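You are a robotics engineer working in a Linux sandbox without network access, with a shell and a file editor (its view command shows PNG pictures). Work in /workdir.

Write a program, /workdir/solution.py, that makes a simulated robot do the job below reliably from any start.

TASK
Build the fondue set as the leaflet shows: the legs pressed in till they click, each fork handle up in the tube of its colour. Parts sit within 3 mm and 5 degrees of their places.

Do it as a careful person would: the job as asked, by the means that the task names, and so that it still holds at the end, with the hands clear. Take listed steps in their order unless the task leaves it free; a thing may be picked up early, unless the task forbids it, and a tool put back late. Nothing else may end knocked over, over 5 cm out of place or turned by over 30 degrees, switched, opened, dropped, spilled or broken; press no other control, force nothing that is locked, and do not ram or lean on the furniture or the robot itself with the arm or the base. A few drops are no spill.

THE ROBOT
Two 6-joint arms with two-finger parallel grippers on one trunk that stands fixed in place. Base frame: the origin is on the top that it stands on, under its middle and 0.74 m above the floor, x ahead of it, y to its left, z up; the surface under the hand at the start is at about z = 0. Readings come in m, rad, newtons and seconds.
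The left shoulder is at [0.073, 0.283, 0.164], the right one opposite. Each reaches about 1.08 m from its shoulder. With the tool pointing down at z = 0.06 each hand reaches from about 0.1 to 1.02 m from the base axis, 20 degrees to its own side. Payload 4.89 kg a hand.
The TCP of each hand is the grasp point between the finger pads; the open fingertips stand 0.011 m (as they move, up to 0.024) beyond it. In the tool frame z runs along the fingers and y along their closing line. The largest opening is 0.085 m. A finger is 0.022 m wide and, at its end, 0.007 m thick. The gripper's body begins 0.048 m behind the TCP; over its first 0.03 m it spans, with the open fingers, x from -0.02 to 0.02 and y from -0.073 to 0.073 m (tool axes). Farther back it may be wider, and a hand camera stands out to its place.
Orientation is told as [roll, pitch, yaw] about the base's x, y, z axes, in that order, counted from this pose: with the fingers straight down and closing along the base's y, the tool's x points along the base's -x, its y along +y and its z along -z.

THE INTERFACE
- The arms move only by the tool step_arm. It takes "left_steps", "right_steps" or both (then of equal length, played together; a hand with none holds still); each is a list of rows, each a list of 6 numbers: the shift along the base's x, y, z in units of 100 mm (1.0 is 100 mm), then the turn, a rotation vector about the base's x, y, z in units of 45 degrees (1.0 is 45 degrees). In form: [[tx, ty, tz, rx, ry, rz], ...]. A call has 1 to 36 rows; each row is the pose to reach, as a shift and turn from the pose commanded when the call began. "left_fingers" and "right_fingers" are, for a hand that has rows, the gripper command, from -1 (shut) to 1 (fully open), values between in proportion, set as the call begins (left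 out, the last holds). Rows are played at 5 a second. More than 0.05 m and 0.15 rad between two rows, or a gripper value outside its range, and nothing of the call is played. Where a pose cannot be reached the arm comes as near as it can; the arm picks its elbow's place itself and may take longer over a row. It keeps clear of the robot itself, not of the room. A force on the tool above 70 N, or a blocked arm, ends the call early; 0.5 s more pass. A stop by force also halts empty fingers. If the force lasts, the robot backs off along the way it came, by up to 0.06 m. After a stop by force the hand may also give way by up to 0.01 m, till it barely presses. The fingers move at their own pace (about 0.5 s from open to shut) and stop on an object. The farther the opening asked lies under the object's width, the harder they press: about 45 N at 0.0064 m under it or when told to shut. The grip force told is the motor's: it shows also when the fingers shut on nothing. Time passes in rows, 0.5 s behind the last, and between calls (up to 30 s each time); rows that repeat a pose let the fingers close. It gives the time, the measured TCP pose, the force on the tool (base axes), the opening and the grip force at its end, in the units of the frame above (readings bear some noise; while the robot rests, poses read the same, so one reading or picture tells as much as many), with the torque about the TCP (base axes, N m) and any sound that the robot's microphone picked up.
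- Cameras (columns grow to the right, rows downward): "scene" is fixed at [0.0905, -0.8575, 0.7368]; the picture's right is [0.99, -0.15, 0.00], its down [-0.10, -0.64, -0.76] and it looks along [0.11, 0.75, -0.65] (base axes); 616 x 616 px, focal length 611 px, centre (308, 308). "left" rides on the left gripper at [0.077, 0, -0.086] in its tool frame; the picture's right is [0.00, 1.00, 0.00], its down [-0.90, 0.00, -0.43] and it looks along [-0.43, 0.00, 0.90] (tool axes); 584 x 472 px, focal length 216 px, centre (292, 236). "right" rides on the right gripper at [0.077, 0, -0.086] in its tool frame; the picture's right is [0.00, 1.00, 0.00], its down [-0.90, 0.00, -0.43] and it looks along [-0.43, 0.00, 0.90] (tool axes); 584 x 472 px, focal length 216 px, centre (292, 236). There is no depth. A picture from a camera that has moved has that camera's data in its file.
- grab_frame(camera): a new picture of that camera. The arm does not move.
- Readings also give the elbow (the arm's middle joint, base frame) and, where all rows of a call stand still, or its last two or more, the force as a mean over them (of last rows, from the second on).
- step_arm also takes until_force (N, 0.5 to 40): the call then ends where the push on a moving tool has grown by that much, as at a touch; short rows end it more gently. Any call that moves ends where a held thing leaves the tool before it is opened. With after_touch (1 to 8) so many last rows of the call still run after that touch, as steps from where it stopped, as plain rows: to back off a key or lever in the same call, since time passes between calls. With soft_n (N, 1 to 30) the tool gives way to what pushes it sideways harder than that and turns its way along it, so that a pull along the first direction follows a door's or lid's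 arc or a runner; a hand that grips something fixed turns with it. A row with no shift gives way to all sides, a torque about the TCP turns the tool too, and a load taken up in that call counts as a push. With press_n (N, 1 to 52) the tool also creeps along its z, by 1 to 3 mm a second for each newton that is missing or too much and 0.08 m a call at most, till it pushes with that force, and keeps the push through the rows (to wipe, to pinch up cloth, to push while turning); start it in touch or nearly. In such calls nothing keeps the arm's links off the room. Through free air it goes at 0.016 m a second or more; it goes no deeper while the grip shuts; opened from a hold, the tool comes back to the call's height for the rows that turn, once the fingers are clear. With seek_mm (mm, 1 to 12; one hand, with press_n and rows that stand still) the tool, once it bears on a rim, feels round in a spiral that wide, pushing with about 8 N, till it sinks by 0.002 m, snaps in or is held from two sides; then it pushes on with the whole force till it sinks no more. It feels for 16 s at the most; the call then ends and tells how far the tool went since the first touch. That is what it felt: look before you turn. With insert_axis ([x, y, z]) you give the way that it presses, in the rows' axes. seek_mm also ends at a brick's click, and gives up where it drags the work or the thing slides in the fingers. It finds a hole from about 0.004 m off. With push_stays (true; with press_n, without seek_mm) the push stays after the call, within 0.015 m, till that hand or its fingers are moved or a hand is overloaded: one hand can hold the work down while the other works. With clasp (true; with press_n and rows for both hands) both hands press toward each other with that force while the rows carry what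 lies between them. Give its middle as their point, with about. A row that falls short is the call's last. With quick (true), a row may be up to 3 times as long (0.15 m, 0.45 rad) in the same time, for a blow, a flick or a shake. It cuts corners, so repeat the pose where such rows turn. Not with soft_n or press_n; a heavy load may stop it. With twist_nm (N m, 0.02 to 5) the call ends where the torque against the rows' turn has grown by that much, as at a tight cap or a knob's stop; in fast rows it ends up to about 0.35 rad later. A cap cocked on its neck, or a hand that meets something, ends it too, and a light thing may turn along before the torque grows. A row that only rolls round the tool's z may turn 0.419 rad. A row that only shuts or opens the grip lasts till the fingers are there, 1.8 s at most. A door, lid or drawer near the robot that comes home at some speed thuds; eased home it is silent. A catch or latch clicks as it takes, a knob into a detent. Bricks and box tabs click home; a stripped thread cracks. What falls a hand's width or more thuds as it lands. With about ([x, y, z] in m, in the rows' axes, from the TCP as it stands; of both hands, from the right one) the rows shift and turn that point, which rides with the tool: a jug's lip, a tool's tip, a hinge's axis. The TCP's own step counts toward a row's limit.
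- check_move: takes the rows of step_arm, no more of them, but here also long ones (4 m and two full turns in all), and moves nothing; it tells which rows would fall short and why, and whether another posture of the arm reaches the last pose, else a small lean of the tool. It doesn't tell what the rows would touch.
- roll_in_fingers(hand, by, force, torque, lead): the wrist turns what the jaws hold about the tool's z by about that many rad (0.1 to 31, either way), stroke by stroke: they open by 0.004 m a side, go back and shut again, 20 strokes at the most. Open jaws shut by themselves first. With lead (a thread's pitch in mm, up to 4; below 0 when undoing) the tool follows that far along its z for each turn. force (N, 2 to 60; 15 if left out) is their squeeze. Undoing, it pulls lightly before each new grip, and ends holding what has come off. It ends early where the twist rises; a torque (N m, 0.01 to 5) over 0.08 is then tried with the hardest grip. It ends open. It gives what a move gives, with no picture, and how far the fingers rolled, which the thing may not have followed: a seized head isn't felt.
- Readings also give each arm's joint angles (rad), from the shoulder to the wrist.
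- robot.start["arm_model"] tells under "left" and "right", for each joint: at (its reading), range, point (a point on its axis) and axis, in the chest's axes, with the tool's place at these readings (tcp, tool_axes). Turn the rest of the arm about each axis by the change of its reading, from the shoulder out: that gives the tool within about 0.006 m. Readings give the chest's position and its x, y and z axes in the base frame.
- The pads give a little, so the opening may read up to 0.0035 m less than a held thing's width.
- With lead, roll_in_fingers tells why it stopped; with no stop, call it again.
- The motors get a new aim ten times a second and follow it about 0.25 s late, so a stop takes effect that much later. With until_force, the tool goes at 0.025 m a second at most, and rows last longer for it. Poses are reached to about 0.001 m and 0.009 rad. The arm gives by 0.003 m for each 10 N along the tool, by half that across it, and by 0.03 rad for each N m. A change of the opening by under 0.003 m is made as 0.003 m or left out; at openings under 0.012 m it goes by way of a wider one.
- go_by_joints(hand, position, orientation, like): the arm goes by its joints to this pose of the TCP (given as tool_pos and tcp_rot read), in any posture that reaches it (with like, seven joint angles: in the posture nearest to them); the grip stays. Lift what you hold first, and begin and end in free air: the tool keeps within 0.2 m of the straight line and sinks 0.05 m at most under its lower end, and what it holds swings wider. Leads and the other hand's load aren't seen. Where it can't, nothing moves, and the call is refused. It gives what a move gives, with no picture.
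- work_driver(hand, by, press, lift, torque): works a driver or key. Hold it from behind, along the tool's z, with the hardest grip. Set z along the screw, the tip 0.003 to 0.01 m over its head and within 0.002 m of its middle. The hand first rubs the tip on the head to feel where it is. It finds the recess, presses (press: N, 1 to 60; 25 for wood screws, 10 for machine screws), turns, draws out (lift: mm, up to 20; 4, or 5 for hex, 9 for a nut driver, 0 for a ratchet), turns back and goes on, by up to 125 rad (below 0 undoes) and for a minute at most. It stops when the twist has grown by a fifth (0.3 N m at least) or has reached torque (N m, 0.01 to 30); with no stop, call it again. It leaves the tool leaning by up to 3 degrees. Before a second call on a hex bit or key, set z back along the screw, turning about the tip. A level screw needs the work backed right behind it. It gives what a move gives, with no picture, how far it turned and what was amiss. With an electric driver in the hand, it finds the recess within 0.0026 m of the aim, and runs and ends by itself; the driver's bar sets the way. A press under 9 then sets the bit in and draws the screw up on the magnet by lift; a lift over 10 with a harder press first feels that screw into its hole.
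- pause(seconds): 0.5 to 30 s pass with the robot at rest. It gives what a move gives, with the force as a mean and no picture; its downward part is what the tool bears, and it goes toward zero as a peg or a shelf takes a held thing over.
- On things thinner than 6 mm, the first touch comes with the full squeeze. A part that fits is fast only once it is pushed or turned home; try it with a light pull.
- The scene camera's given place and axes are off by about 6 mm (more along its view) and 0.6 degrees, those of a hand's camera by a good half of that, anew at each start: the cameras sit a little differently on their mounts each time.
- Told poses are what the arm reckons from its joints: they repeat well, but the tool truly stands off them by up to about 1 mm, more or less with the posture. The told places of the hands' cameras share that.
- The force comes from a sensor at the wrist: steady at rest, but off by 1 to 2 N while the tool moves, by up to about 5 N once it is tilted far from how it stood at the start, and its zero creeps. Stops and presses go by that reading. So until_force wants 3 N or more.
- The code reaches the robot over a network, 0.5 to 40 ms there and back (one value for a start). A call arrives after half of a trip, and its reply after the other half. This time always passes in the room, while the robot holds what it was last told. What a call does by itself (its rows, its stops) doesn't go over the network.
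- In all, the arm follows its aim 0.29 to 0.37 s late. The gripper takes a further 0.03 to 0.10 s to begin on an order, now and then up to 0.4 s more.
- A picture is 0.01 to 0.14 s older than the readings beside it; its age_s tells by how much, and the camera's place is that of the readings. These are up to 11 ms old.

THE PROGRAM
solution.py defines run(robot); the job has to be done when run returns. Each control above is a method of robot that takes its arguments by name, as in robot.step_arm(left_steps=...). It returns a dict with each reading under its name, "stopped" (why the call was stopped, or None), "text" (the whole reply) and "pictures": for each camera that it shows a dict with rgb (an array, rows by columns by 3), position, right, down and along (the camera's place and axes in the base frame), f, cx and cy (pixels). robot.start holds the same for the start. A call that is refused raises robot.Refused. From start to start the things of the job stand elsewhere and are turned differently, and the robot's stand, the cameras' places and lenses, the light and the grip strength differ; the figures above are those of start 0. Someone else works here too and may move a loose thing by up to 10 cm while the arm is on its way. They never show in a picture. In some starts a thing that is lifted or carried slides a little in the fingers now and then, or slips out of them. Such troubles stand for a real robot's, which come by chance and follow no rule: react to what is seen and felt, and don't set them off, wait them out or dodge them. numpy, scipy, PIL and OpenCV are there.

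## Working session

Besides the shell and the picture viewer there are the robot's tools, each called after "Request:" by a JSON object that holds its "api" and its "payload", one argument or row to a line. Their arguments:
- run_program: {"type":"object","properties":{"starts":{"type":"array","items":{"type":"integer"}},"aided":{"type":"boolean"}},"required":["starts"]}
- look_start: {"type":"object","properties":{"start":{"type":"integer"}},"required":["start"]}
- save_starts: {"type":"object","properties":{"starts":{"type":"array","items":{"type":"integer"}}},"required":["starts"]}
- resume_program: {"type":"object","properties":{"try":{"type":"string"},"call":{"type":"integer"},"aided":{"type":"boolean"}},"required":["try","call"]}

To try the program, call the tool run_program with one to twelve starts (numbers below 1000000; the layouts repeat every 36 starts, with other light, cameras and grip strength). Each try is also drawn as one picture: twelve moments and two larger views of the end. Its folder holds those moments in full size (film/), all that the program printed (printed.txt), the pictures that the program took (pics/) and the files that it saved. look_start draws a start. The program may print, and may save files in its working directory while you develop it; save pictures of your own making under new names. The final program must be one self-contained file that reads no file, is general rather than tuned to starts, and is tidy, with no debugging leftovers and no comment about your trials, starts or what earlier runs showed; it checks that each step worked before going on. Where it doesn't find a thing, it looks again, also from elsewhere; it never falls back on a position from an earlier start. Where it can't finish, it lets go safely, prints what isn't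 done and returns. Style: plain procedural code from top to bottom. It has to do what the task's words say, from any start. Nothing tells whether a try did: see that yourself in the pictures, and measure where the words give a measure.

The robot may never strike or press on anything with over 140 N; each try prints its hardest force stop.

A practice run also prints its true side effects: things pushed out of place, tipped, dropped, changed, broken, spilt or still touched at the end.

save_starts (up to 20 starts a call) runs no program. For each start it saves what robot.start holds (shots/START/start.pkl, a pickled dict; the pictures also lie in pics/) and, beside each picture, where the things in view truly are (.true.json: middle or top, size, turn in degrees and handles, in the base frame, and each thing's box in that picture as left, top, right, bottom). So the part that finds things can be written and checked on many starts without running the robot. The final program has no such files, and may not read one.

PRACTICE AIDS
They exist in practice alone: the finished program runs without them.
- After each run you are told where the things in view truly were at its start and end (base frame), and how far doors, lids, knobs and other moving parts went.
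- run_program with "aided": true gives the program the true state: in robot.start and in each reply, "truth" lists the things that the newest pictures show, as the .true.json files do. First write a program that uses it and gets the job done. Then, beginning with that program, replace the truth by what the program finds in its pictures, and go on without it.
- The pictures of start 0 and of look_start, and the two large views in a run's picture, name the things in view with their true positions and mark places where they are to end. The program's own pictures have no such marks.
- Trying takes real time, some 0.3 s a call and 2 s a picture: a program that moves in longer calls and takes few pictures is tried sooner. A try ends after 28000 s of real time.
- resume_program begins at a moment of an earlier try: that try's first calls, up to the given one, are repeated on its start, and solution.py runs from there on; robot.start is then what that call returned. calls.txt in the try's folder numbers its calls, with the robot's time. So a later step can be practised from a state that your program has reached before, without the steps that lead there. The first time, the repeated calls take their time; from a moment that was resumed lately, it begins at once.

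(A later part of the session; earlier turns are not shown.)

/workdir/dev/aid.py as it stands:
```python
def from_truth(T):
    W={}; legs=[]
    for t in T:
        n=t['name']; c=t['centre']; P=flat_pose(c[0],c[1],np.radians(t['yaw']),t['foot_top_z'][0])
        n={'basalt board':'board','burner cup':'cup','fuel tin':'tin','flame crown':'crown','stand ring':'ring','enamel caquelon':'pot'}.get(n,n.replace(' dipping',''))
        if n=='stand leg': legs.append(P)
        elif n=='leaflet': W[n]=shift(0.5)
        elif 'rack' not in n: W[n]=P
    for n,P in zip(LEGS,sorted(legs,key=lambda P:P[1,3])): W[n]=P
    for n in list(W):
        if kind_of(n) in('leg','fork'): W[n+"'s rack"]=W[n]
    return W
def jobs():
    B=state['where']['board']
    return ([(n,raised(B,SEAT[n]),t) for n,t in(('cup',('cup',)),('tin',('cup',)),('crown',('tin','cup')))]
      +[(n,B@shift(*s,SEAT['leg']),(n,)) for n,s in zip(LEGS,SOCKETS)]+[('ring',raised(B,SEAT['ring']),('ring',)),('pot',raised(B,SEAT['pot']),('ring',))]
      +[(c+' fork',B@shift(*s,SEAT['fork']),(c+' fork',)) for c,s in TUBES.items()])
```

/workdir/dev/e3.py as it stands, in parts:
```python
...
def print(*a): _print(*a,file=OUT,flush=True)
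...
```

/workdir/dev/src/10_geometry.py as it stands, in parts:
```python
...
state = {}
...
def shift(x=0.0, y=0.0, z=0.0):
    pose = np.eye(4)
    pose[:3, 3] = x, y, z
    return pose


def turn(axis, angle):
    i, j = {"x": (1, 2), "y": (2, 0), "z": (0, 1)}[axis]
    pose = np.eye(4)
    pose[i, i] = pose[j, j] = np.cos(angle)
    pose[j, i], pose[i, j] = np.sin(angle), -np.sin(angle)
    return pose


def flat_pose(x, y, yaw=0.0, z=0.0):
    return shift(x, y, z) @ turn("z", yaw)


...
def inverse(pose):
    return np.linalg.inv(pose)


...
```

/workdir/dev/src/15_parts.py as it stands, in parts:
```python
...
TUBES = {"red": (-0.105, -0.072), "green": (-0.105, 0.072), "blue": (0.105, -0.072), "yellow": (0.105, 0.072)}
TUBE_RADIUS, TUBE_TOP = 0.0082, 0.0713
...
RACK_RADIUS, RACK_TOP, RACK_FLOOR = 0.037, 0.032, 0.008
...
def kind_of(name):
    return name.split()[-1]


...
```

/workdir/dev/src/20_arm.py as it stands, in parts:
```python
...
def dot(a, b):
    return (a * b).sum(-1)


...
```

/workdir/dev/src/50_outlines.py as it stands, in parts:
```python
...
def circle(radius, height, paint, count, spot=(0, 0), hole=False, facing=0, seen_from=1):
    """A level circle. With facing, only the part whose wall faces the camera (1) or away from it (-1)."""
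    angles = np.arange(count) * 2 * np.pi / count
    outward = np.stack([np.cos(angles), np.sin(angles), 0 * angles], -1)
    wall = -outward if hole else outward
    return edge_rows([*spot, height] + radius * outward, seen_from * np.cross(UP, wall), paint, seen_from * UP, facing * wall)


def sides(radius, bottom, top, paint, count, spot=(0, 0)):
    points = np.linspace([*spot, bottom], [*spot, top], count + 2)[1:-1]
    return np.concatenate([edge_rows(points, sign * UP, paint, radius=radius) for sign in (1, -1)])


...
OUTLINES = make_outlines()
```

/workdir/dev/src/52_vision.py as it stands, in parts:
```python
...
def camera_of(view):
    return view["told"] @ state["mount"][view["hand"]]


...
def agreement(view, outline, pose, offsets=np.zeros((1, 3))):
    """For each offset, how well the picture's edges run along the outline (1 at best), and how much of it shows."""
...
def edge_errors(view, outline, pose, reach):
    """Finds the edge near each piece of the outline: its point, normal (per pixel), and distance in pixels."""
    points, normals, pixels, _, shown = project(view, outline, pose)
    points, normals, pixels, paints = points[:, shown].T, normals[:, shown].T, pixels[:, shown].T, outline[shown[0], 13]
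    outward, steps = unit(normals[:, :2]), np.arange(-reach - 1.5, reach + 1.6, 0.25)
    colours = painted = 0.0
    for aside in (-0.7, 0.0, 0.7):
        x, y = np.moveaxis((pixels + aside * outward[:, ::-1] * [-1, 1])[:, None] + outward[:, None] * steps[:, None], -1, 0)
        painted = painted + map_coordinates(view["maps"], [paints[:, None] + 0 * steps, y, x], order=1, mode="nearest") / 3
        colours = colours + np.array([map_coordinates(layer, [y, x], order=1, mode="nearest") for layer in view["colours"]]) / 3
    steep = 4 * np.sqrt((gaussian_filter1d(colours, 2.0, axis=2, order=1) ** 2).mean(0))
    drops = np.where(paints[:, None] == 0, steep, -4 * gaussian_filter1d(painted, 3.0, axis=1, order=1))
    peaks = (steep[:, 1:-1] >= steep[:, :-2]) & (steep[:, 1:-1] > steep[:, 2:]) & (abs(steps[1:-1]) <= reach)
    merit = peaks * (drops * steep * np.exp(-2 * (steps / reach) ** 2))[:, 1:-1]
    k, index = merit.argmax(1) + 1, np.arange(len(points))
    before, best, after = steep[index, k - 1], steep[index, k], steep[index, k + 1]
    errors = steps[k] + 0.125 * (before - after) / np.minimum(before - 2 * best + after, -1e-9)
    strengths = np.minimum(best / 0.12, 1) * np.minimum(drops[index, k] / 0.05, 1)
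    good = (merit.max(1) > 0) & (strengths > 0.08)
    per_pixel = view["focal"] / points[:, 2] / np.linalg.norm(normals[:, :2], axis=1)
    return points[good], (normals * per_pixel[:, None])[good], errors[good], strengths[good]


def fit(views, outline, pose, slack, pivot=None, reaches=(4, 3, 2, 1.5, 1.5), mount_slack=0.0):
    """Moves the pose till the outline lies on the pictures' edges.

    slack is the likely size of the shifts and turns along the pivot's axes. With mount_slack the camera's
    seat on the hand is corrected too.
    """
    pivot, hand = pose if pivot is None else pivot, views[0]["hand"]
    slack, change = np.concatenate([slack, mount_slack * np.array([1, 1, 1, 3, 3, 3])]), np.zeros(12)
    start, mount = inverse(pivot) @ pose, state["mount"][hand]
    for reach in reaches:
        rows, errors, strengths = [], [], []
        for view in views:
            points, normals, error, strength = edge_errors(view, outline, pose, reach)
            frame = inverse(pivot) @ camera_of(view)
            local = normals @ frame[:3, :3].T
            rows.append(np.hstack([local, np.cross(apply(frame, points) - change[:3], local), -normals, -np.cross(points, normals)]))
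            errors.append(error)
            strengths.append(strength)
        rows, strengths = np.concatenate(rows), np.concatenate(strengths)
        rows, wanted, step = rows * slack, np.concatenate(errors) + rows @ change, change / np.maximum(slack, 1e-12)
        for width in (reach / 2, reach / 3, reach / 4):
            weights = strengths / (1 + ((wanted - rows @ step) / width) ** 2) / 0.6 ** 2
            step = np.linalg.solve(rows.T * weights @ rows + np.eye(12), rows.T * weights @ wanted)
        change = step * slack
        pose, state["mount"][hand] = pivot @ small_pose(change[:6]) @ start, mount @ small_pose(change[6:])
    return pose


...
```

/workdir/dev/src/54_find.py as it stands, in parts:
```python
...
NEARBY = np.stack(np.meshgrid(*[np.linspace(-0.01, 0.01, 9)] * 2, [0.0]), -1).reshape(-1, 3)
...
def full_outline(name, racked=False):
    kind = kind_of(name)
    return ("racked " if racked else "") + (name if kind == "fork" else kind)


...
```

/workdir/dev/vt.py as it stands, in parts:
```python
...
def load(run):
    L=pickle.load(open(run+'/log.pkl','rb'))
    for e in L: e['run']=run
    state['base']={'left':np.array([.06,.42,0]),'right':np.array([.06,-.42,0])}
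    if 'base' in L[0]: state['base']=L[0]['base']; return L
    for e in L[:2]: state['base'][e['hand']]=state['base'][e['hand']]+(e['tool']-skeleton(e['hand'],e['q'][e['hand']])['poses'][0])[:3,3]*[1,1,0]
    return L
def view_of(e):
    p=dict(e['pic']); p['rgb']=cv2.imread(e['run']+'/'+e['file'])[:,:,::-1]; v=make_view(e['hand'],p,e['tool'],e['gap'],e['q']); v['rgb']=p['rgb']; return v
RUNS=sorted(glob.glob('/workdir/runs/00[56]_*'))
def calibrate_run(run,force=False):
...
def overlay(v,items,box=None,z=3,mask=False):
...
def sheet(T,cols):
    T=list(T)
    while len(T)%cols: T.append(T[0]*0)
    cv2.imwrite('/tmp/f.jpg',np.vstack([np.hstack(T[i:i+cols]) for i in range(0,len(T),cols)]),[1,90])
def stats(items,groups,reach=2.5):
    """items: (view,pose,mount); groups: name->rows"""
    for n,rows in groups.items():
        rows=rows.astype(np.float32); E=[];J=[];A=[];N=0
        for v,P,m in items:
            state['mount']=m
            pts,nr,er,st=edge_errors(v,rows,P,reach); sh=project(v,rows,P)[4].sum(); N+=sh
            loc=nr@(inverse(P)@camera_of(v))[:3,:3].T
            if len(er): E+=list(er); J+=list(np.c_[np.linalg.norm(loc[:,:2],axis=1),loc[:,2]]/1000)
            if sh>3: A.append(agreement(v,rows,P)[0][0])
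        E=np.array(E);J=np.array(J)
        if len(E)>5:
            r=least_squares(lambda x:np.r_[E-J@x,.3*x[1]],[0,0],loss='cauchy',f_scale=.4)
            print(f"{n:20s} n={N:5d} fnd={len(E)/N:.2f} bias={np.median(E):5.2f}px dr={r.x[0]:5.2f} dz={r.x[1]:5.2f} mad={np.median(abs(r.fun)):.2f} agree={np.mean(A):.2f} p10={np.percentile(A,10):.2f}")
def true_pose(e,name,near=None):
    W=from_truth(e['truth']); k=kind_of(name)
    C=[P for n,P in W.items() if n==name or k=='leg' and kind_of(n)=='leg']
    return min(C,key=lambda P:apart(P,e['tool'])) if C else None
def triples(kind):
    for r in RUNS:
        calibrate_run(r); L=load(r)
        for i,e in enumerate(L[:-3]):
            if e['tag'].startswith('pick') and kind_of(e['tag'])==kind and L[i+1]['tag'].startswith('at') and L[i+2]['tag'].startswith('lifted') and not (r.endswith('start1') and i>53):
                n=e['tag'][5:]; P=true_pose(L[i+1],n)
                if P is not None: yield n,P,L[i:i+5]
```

View /tmp/f.jpg

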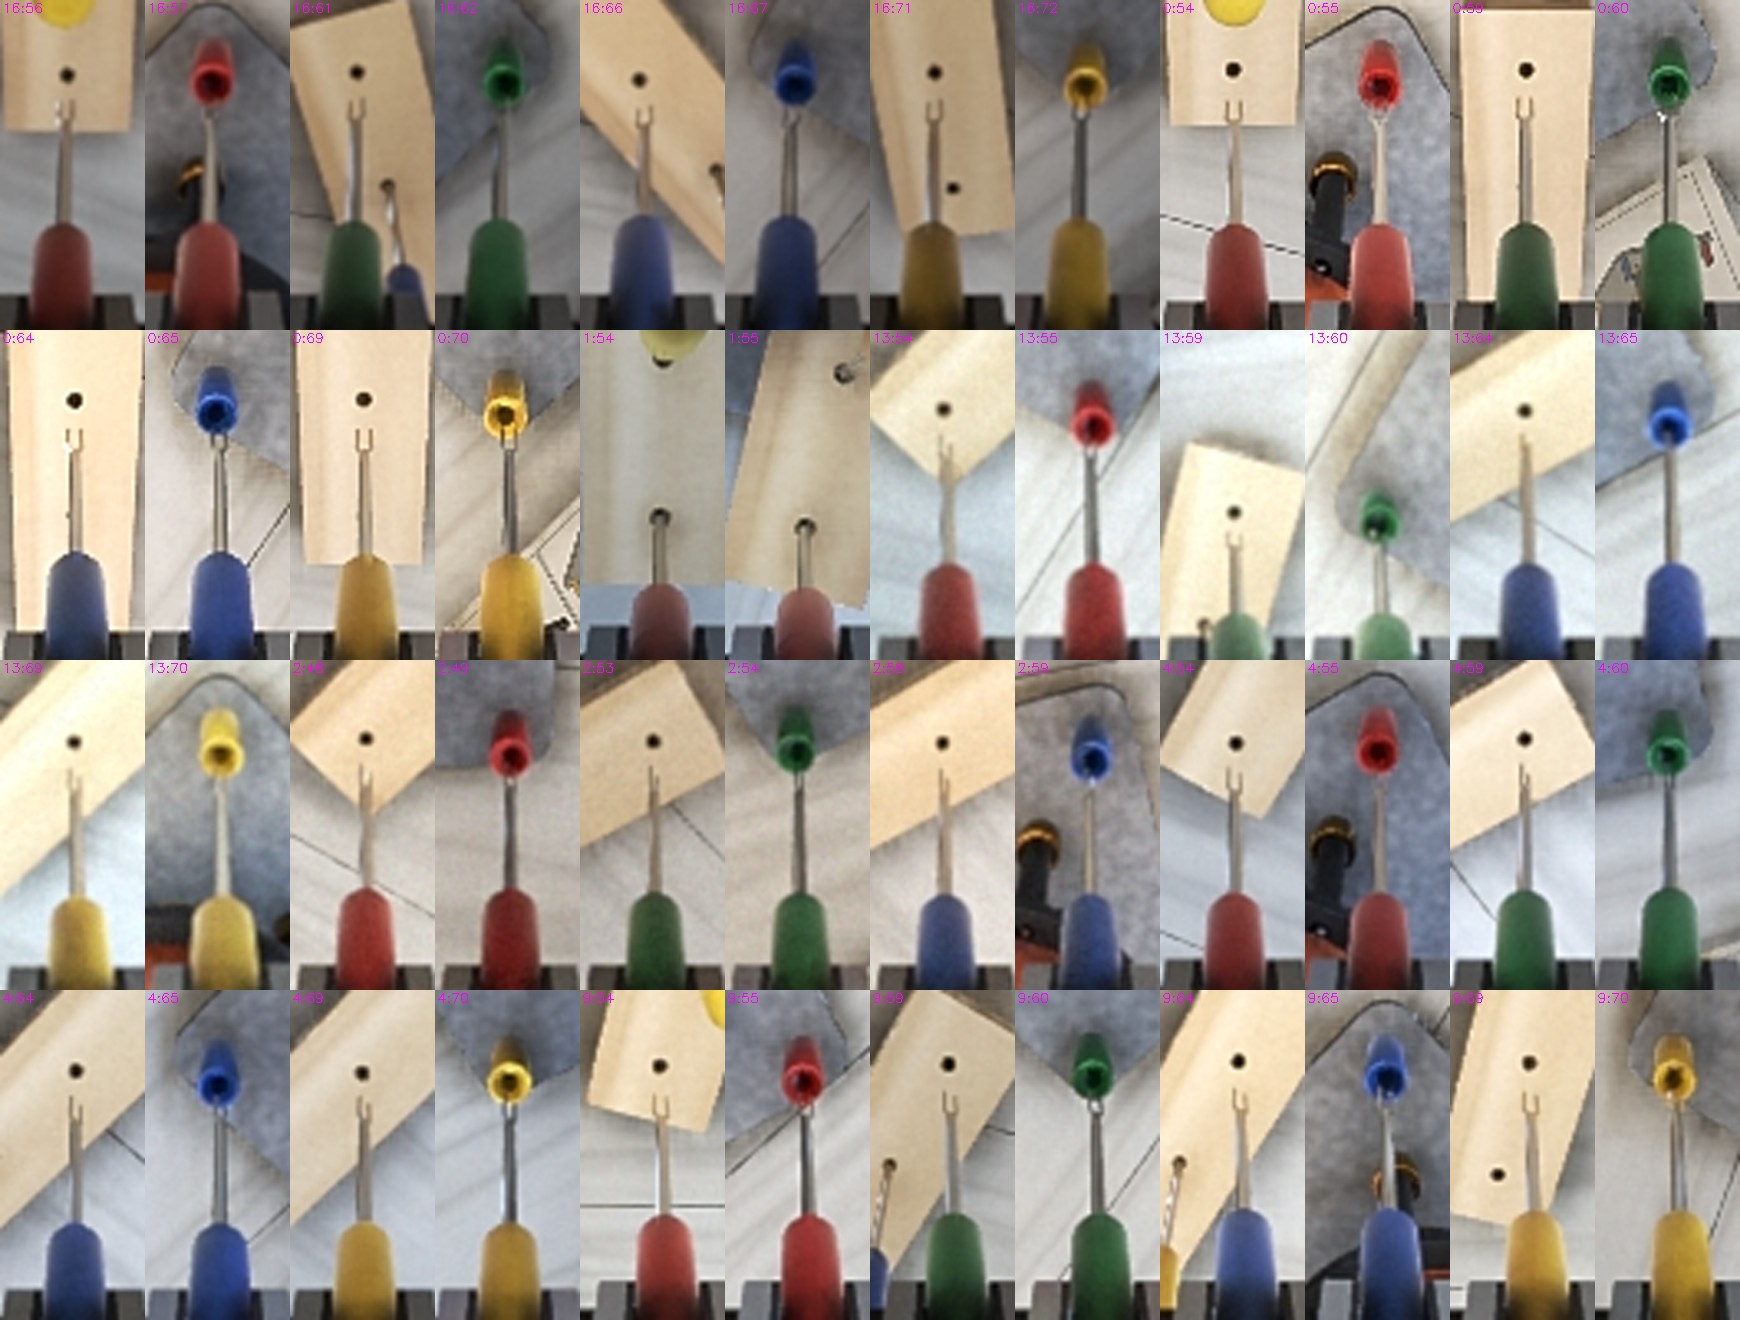

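```bash
cd /workdir; cp -r dev/src dev/src_009; python3 - <<'E'
import re
p='dev/src/52_vision.py'; s=open(p).read()
s=s.replace('''    """Finds the edge near each piece of the outline: its point, normal (per pixel), and distance in pixels."""''','''    """Finds the edge near each piece of the outline: its point, normal (per pixel), distance in pixels, strength and row."""''')
s=s.replace('''    return points[good], (normals * per_pixel[:, None])[good], errors[good], strengths[good]
''','''    return points[good], (normals * per_pixel[:, None])[good], errors[good], strengths[good], np.flatnonzero(shown[0])[good]


def as_seen(view, outline, pose):
    """The pieces of the outline that show clearly in the picture, moved onto the edges found there."""
    _, normals, errors, strengths, rows = edge_errors(view, outline, pose, 2)
    seen = outline[rows]
    seen[:, :3] += (normals * (errors / dot(normals, normals))[:, None]) @ (inverse(camera_of(view)) @ pose)[:3, :3]
    return seen[strengths > 0.3]
''')
s=s.replace("points, normals, error, strength = edge_errors(view, outline, pose, reach)","points, normals, error, strength, _ = edge_errors(view, outline, pose, reach)")
open(p,'w').write(s)
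p='dev/vt.py'; s=open(p).read(); s=s.replace("pts,nr,er,st=edge_errors","pts,nr,er,st,_=edge_errors"); open(p,'w').write(s)
E
cat > /tmp/t11.py <<'E'
exec(open('/workdir/dev/vt.py').read())
D={}
for kind in ('fork','leg'):
    D[kind]=[]
    for n,P,E in triples(kind):
        it=inverse(E[1]['tool'])@P
        D[kind].append((n,it,E[2],E[3],dict(state['mount']),E[1],P))
pickle.dump(D,open('/tmp/rods.pkl','wb'))
T=[]
for kind in D:
  for n,it,e,e2,m,e0,P in D[kind][::4][:5]:
    state['mount']=m; v=view_of(e); o=OUTLINES[full_outline(n)]
    T.append(overlay(v,[(o,e['tool']@it)],box=(300,640),z=4))
sheet(T,5)
E
OPENBLAS_NUM_THREADS=1 python3 /tmp/t11.py
```

```text
(no output)
```

View /tmp/f.jpg

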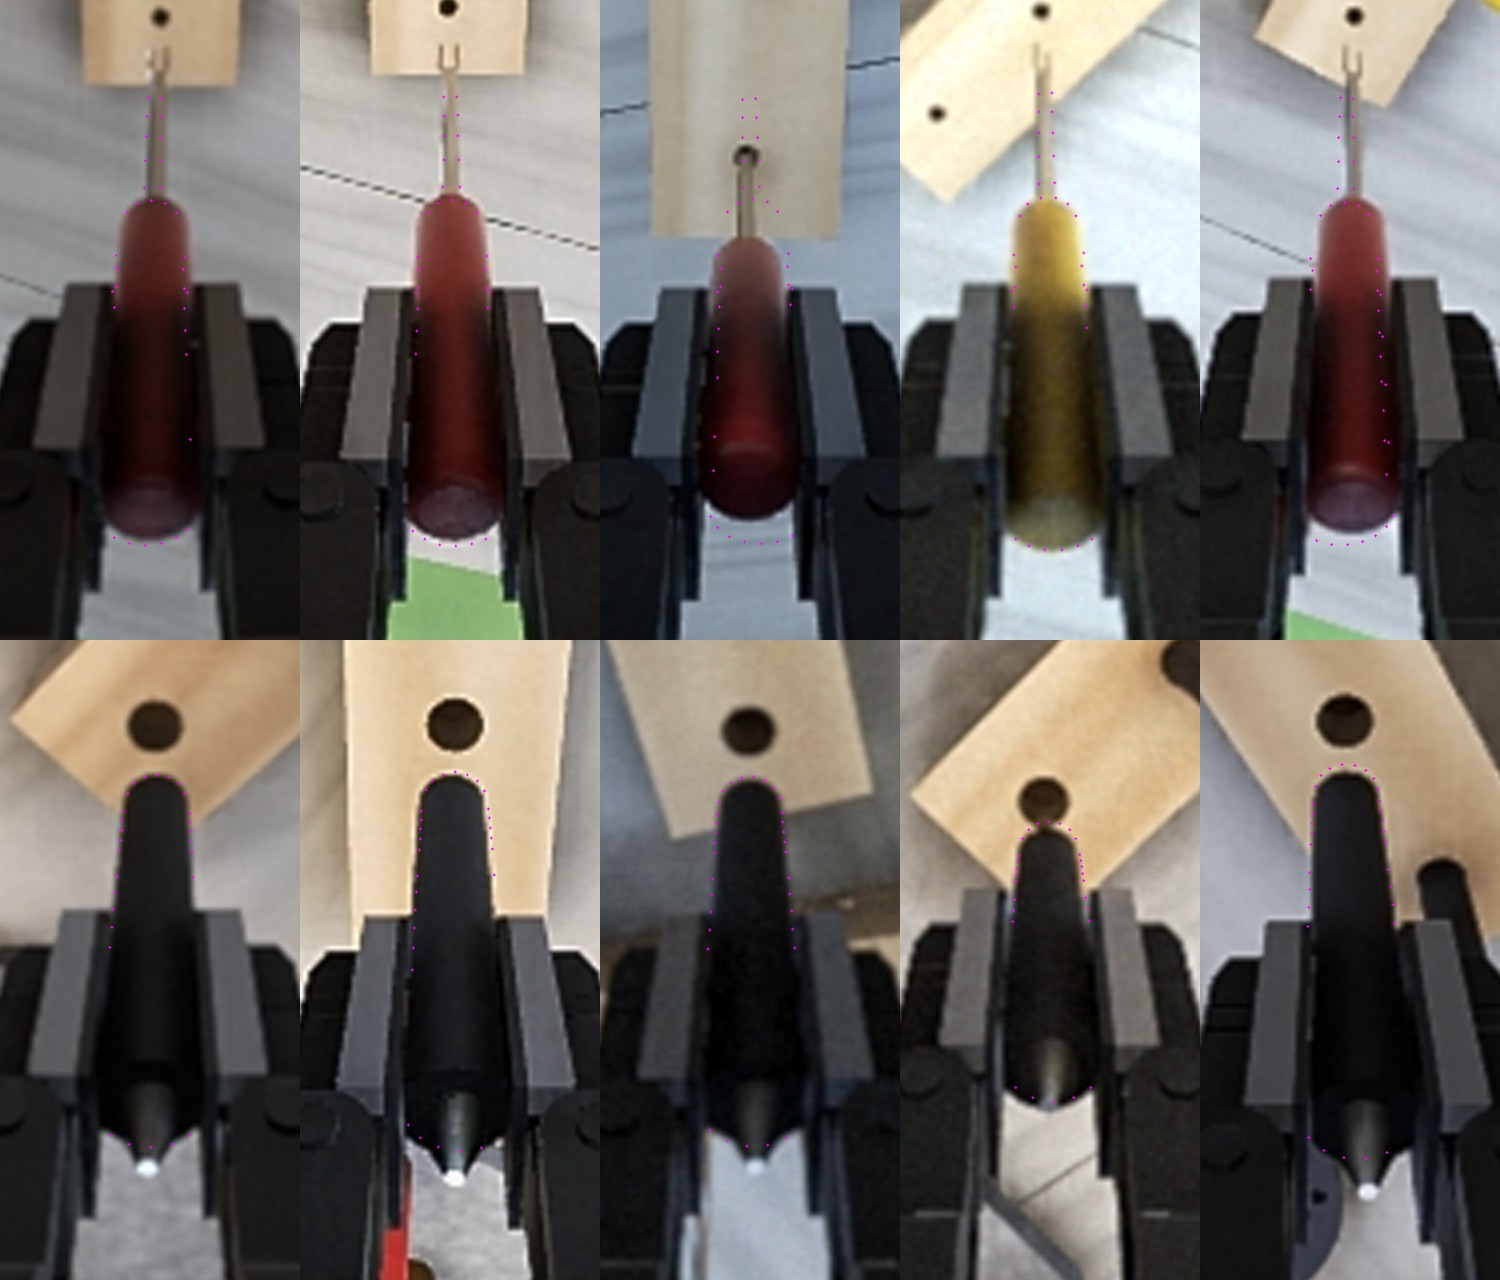

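```bash
cd /workdir; cat > /tmp/t12.py <<'E'
exec(open('/workdir/dev/vt.py').read())
D=pickle.load(open('/tmp/rods.pkl','rb')); load(RUNS[0])
def held_outline(n):
    if kind_of(n)=='leg': o=[sides(0.0069,0.03,0.07,'dark',6),circle(0.0069,0.088,'dark',48,facing=-1)]
    else:
        c=n.split()[0]; o=[sides(0.0059,0.118,0.15,c,6),circle(0.0062,0.1844,'dark',48,facing=-1),circle(0.0053,0.115,c,28,facing=1)]
    return np.concatenate(o).astype(np.float32)
def held_pose(name,view,tool,in_tool,outline,SW=0.012):
    before=tool@in_tool; pivot=flat_pose(*tool[:2,3],np.arctan2(-tool[0,1],tool[1,1]),tool[2,3])
    slides=np.stack(np.meshgrid(np.arange(-6,6.1,.75),[0],np.arange(-12,3.1,.75)),-1).reshape(-1,3)/1000
    offs=slides@pivot[:3,:3].T; options=[]
    for swing in np.radians(np.arange(-4,4.1,1)):
        pose=pivot@turn('y',swing)@inverse(pivot)@before
        sc=agreement(view,outline,pose,offs)[0]-12*np.linalg.norm(slides,axis=1)-2*abs(swing)
        options.append((sc.max(),shift(*offs[sc.argmax()])@pose))
    pose=fit([view],outline,max(options,key=lambda o:o[0])[1],[.002,.0002,.002,.002,SW,0],pivot,reaches=(2,1.5,1.5))
    return inverse(tool)@pose,agreement(view,outline,pose)[0][0]-agreement(view,outline,before)[0][0]
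rng=np.random.default_rng(1)
for kind in D:
    R0=[];R1=[]
    for n,it,e,e2,m,e0,P in D[kind]:
        state['mount']=m; v=view_of(e); v2=view_of(e2)
        P1=fit([v],OUTLINES[full_outline(n)],e['tool']@it,[.001,.001,.0003,.003,.003,0]); it=inverse(e['tool'])@P1
        o=as_seen(v,held_outline(n),P1)
        r,g=held_pose(n,v2,e2['tool'],it,o); d=(r-it)[:3,3]*1000; R0.append([len(o),g,*d])
        for _ in range(3):
            a=rng.uniform(-1.5,1.5); s=shift(-.003*np.sin(a),0,-.003*np.cos(a))@turn('y',np.radians(rng.normal()*1.0))
            r,g=held_pose(n,v2,e2['tool'],s@it,o); R1.append([g,(s@it-it)[0,3]*1000,*(r-it)[:3,3]*1000])
    R0=np.array(R0);R1=np.array(R1)
    print(kind,'n',R0[:,0].min(),np.median(R0[:,0])); print(' unslid gain',np.sort(R0[:,1])[-8:],'|dx|',np.sort(abs(R0[:,2]))[-8:])
    print(' slid gain pct',np.percentile(R1[:,0],[5,10,25,50]),'foot err before',np.percentile(abs(R1[:,1]),[50,75,90,100]),'after',np.percentile(abs(R1[:,2]),[50,75,90,100]),'dz',np.percentile(abs(R1[:,4]),[50,90]))
E
OPENBLAS_NUM_THREADS=1 python3 /tmp/t12.py
```

```text
fork n 6.0 37.0
 unslid gain [0.09 0.1  0.1  0.12 0.15 0.23 0.33 0.64] |dx| [0.5  0.68 0.71 1.4  1.41 1.41 1.85 2.02]
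 slid gain pct [0.05 0.1  0.3  0.43] foot err before [2.53 3.65 5.1  8.69] after [0.91 1.75 2.67 7.15] dz [1.28 2.45]
leg n 12.0 17.0
 unslid gain [0.02 0.02 0.05 0.06 0.06 0.06 0.09 0.09] |dx| [0.6  0.62 0.65 0.77 0.92 1.37 1.91 2.68]
 slid gain pct [0.   0.06 0.18 0.58] foot err before [1.99 2.81 3.87 5.79] after [1.86 2.87 3.88 5.96] dz [1.65 3.86]
```

```bash
cd /workdir; cat > /tmp/t13.py <<'E'
exec(open('/workdir/dev/vt.py').read())
exec(open('/tmp/t12.py').read().split("rng=")[0].split("load(RUNS[0])")[1].split("def held_pose")[0])
def held_pose(name,view,tool,in_tool,outline):
    before=tool@in_tool; pivot=flat_pose(*tool[:2,3],np.arctan2(-tool[0,1],tool[1,1]),tool[2,3]); by_rim=name in('ring','pot')
    slides=np.stack(np.meshgrid(np.arange(-6,6.1,.75),[0],np.arange(-12,3.1,.75)),-1).reshape(-1,3)/1000
    offs=slides@pivot[:3,:3].T; options=[]
    for swing in np.radians(np.arange(-4,4.1,1)):
        pose=pivot@turn('y',swing)@inverse(pivot)@before
        sc=agreement(view,outline,pose,offs)[0]-12*np.linalg.norm(slides,axis=1)-2*abs(swing)
        options.append((sc.max(),shift(*offs[sc.argmax()])@pose))
    pose=fit([view],outline,max(options,key=lambda o:o[0])[1],[.002,.0002,.002,.03 if by_rim else .002,.012,.015*by_rim],pivot,reaches=(4,3,2,1.5,1.5))
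    return inverse(tool)@pose,agreement(view,outline,pose)[0][0]-agreement(view,outline,before)[0][0]
rng=np.random.default_rng(1)
for kind in sys.argv[1:]:
    R0=[];R1=[]
    for n,P,(_,e0,e,e2,*_) in triples(kind):
        it=inverse(e0['tool'])@P; v=view_of(e); v2=view_of(e2)
        P1=fit([v],OUTLINES[full_outline(n)],e['tool']@it,[.001,.001,.0003,.02 if kind=='pot' else .003,.02 if kind=='pot' else .003,0]); it=inverse(e['tool'])@P1
        o=as_seen(v,held_outline(n) if kind in('leg','fork') else OUTLINES[kind],P1)
        r,g=held_pose(n,v2,e2['tool'],it,o); d=(r-it)[:3,3]*1000; R0.append([len(o),g,*d])
        if g>.08 or abs(d).max()>1: print('  ',e['run'][-7:],e['file'],n,len(o),round(g,2),d)
        else:
          for _ in range(3):
            a=rng.uniform(-1.5,1.5); s=shift(-.003*np.sin(a),0,-.003*np.cos(a))@turn('y',np.radians(rng.normal()*1.0))
            r,g=held_pose(n,v2,e2['tool'],s@it,o); R1.append([g,(s@it-it)[0,3]*1000,*(r-it)[:3,3]*1000])
    R0=np.array(R0);R1=np.array(R1)
    print(kind,'n',R0[:,0].min(),np.median(R0[:,0])); print(' unslid gain',np.sort(R0[:,1])[-8:],'|dx|',np.sort(abs(R0[:,2]))[-8:])
    if len(R1): print(' slid gain pct',np.percentile(R1[:,0],[5,10,25,50]),'foot err before',np.percentile(abs(R1[:,1]),[50,75,90,100]),'after',np.percentile(abs(R1[:,2]),[50,75,90,100]),'dz',np.percentile(abs(R1[:,4]),[50,90]))
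E
OPENBLAS_NUM_THREADS=1 python3 /tmp/t13.py cup tin crown ring pot fork leg
```

```text
   _start0 v013.png cup 44 0.17 [-1.68 -0.01  1.42]
   _start1 v013.png cup 93 -0.03 [-1.88  0.33  4.19]
   _start4 v013.png cup 83 0.41 [0.33 0.19 3.59]
cup n 44.0 85.0
 unslid gain [-0.03  0.02  0.03  0.05  0.05  0.17  0.41] |dx| [0.08 0.2  0.29 0.33 0.54 1.68 1.88]
 slid gain pct [0.05 0.07 0.1  0.32] foot err before [1.88 2.18 2.2  2.51] after [0.45 0.88 2.27 3.17] dz [0.23 0.74]
   start16 v021.png tin 71 0.21 [-0.97 -0.37 -0.41]
   _start0 v018.png tin 51 0.14 [-1.24 -0.28  0.25]
   _start1 v018.png tin 34 0.22 [ 0.9  -0.62 -0.36]
   start13 v018.png tin 37 0.18 [-1.03 -0.51  2.72]
tin n 5.0 51.0
 unslid gain [0.   0.04 0.06 0.14 0.18 0.21 0.22] |dx| [0.   0.   0.24 0.9  0.97 1.03 1.24]
 slid gain pct [0.   0.   0.   0.77] foot err before [2.34 2.99 3.4  4.41] after [0.29 0.64 1.97 2.34] dz [0.39 1.39]
   start13 v023.png crown 18 0.3 [-2.06 -0.09  3.5 ]
   _start9 v023.png crown 50 0.13 [-0.95 -0.33  0.5 ]
crown n 18.0 48.0
 unslid gain [0.   0.01 0.02 0.04 0.13 0.3 ] |dx| [0.01 0.11 0.19 0.51 0.95 2.06]
 slid gain pct [0.2  0.21 0.38 0.51] foot err before [2.27 2.58 2.65 3.09] after [0.3  0.47 0.58 0.84] dz [0.28 0.66]
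   _start1 v044.png ring 94 0.33 [-0.73  0.76  0.05]
   _start9 v044.png ring 94 0.27 [ 1.08 -0.32  0.41]
ring n 79.0 94.0
 unslid gain [-0.01  0.    0.01  0.05  0.05  0.27  0.33] |dx| [0.08 0.1  0.13 0.17 0.7  0.73 1.08]
 slid gain pct [0.48 0.49 0.56 0.61] foot err before [2.53 2.91 3.3  3.51] after [0.13 0.17 0.7  0.7 ] dz [0.2  0.33]
   _start0 v049.png pot 31 0.21 [ 0.1  -0.16  0.39]
   start13 v049.png pot 34 0.21 [0.28 0.31 0.68]
   _start9 v049.png pot 28 0.09 [-0.22 -0.28  0.3 ]
pot n 22.0 31.0
 unslid gain [-0.03 -0.    0.01  0.02  0.09  0.21  0.21] |dx| [0.03 0.1  0.12 0.22 0.28 0.57 0.59]
 slid gain pct [0.42 0.43 0.49 0.71] foot err before [1.37 1.81 2.63 3.04] after [0.59 0.98 1.77 2.06] dz [0.55 1.49]
   start16 v061.png green fork 19 0.64 [ 0.02 -0.11  1.44]
   start16 v071.png yellow fork 36 0.33 [ 0.46 -0.61  2.73]
   _start0 v064.png blue fork 25 0.08 [-0.02  0.54  0.42]
   _start1 v054.png red fork 6 0.0 [ 0.2   0.25 -1.32]
   start13 v054.png red fork 41 0.09 [-0.3   0.77 -0.06]
   start13 v064.png blue fork 39 0.09 [-0.68  0.28  0.25]
   _start2 v053.png green fork 29 0.08 [-2.02  0.2  -0.86]
   _start4 v059.png green fork 28 0.23 [ 1.4  -0.41  1.24]
   _start4 v064.png blue fork 38 0.1 [ 0.39 -1.13 -0.08]
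   _start4 v069.png yellow fork 37 0.12 [ 0.22 -1.15  0.  ]
   _start9 v059.png green fork 39 0.15 [1.41 0.28 0.48]
   _start9 v064.png blue fork 40 0.1 [ 1.85  0.23 -0.15]
   _start9 v069.png yellow fork 39 0.02 [ 1.41 -0.16 -0.19]
fork n 6.0 37.0
 unslid gain [0.09 0.1  0.1  0.12 0.15 0.23 0.33 0.64] |dx| [0.5  0.68 0.95 1.4  1.41 1.41 1.85 2.02]
 slid gain pct [0.03 0.09 0.36 0.49] foot err before [ 2.37  4.51  5.78 10.39] after [0.81 1.62 3.36 9.1 ] dz [1.06 3.64]
   start16 v041.png third leg 15 -0.04 [-1.37  0.09  1.28]
   _start0 v033.png second leg 16 0.09 [ 0.31 -0.21 -0.14]
   _start1 v039.png third leg 19 0.06 [-0.62 -0.16  1.15]
   _start9 v028.png first leg 17 0.06 [-2.68  0.14  2.  ]
   _start9 v039.png third leg 20 0.09 [ 1.91  0.17 -1.69]
leg n 12.0 17.0
 unslid gain [0.02 0.02 0.05 0.06 0.06 0.06 0.09 0.09] |dx| [0.6  0.62 0.65 0.77 0.92 1.37 1.91 2.68]
 slid gain pct [-0.02  0.    0.08  0.49] foot err before [2.16 2.88 3.83 5.54] after [1.55 2.59 3.77 5.07] dz [1.75 2.93]
```

```bash
cd /workdir; cat > /tmp/t14.py <<'E'
exec(open('/workdir/dev/vt.py').read())
I={c:[] for c in TUBES}; H={'fork':[],'leg':[]}
for r in RUNS:
    calibrate_run(r); L=load(r); m=dict(state['mount'])
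    for i,e in enumerate(L):
        if e['tag'].startswith('over') and kind_of(e['tag']) in('cup','tin','leg'):
            v=view_of(e); B=true_pose(e,'board')
            if B is None: continue
            B=fit([v],OUTLINES['board'],B,[.002,.002,0,0,0,.01])
            for c,s in TUBES.items(): I[c].append((v,B@shift(*s),m))
for c in TUBES:
    stats(I[c],{c+' mouth':circle(0.005,TUBE_TOP,c,16,hole=True),c+' mouth far':circle(0.005,TUBE_TOP,c,16,hole=True,facing=1),c+' mouth near':circle(0.005,TUBE_TOP,c,16,hole=True,facing=-1)})
for kind in H:
    S=[]
    for n,P,E in triples(kind):
        v=view_of(E[2]); o=circle(.0035 if kind=='fork' else .0075,RACK_TOP-RACK_FLOOR,'dark',16).astype(np.float32)
        S.append((agreement(v,o,P,NEARBY*.4)[0].max(),(E[2]['tool']-E[1]['tool'])[2,3]))
    print(kind,np.sort(np.array(S)[:,0]),S[0][1])
E
OPENBLAS_NUM_THREADS=1 python3 /tmp/t14.py
```

```text
red mouth            n=  360 fnd=0.42 bias= 0.79px dr= 0.67 dz=-2.08 mad=0.71 agree=0.10 p10=-0.29
red mouth far        n=  185 fnd=0.34 bias= 1.62px dr= 1.00 dz=-0.86 mad=0.69 agree=-0.02 p10=-0.45
red mouth near       n=  175 fnd=0.52 bias=-0.01px dr= 1.11 dz=-3.35 mad=0.49 agree=0.27 p10=-0.09
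green mouth          n=  320 fnd=0.28 bias=-0.79px dr= 0.36 dz=-1.85 mad=0.62 agree=0.08 p10=-0.05
green mouth far      n=  161 fnd=0.07 bias= 0.34px dr= 0.11 dz=-0.44 mad=0.53 agree=-0.02 p10=-0.13
green mouth near     n=  159 fnd=0.48 bias=-1.00px dr= 0.89 dz=-2.71 mad=0.48 agree=0.18 p10=-0.01
blue mouth           n=  499 fnd=0.52 bias= 0.85px dr= 0.58 dz=-2.00 mad=0.69 agree=0.23 p10=0.00
blue mouth far       n=  259 fnd=0.41 bias= 1.56px dr= 0.74 dz=-1.13 mad=0.66 agree=0.06 p10=-0.30
blue mouth near      n=  240 fnd=0.64 bias=-0.43px dr= 1.16 dz=-3.30 mad=0.45 agree=0.41 p10=0.12
yellow mouth         n=  436 fnd=0.54 bias= 0.83px dr= 0.53 dz=-2.05 mad=0.64 agree=0.12 p10=-0.21
yellow mouth far     n=  225 fnd=0.44 bias= 1.51px dr= 0.52 dz=-1.68 mad=0.74 agree=-0.02 p10=-0.38
yellow mouth near    n=  211 fnd=0.65 bias= 0.18px dr= 1.13 dz=-3.34 mad=0.36 agree=0.29 p10=-0.13
fork [0.01 0.92 0.93 0.93 0.94 0.94 0.94 0.94 0.94 0.95 0.95 0.95 0.95 0.95 0.95 0.95 0.96 0.96 0.96 0.96 0.96 0.96 0.97 0.98] 0.0703
leg [0.65 0.79 0.86 0.96 0.96 0.96 0.97 0.97 0.97 0.97 0.97 0.97 0.97 0.97 0.98 0.98 0.98 0.98 0.98 0.98 0.98] 0.0697
```

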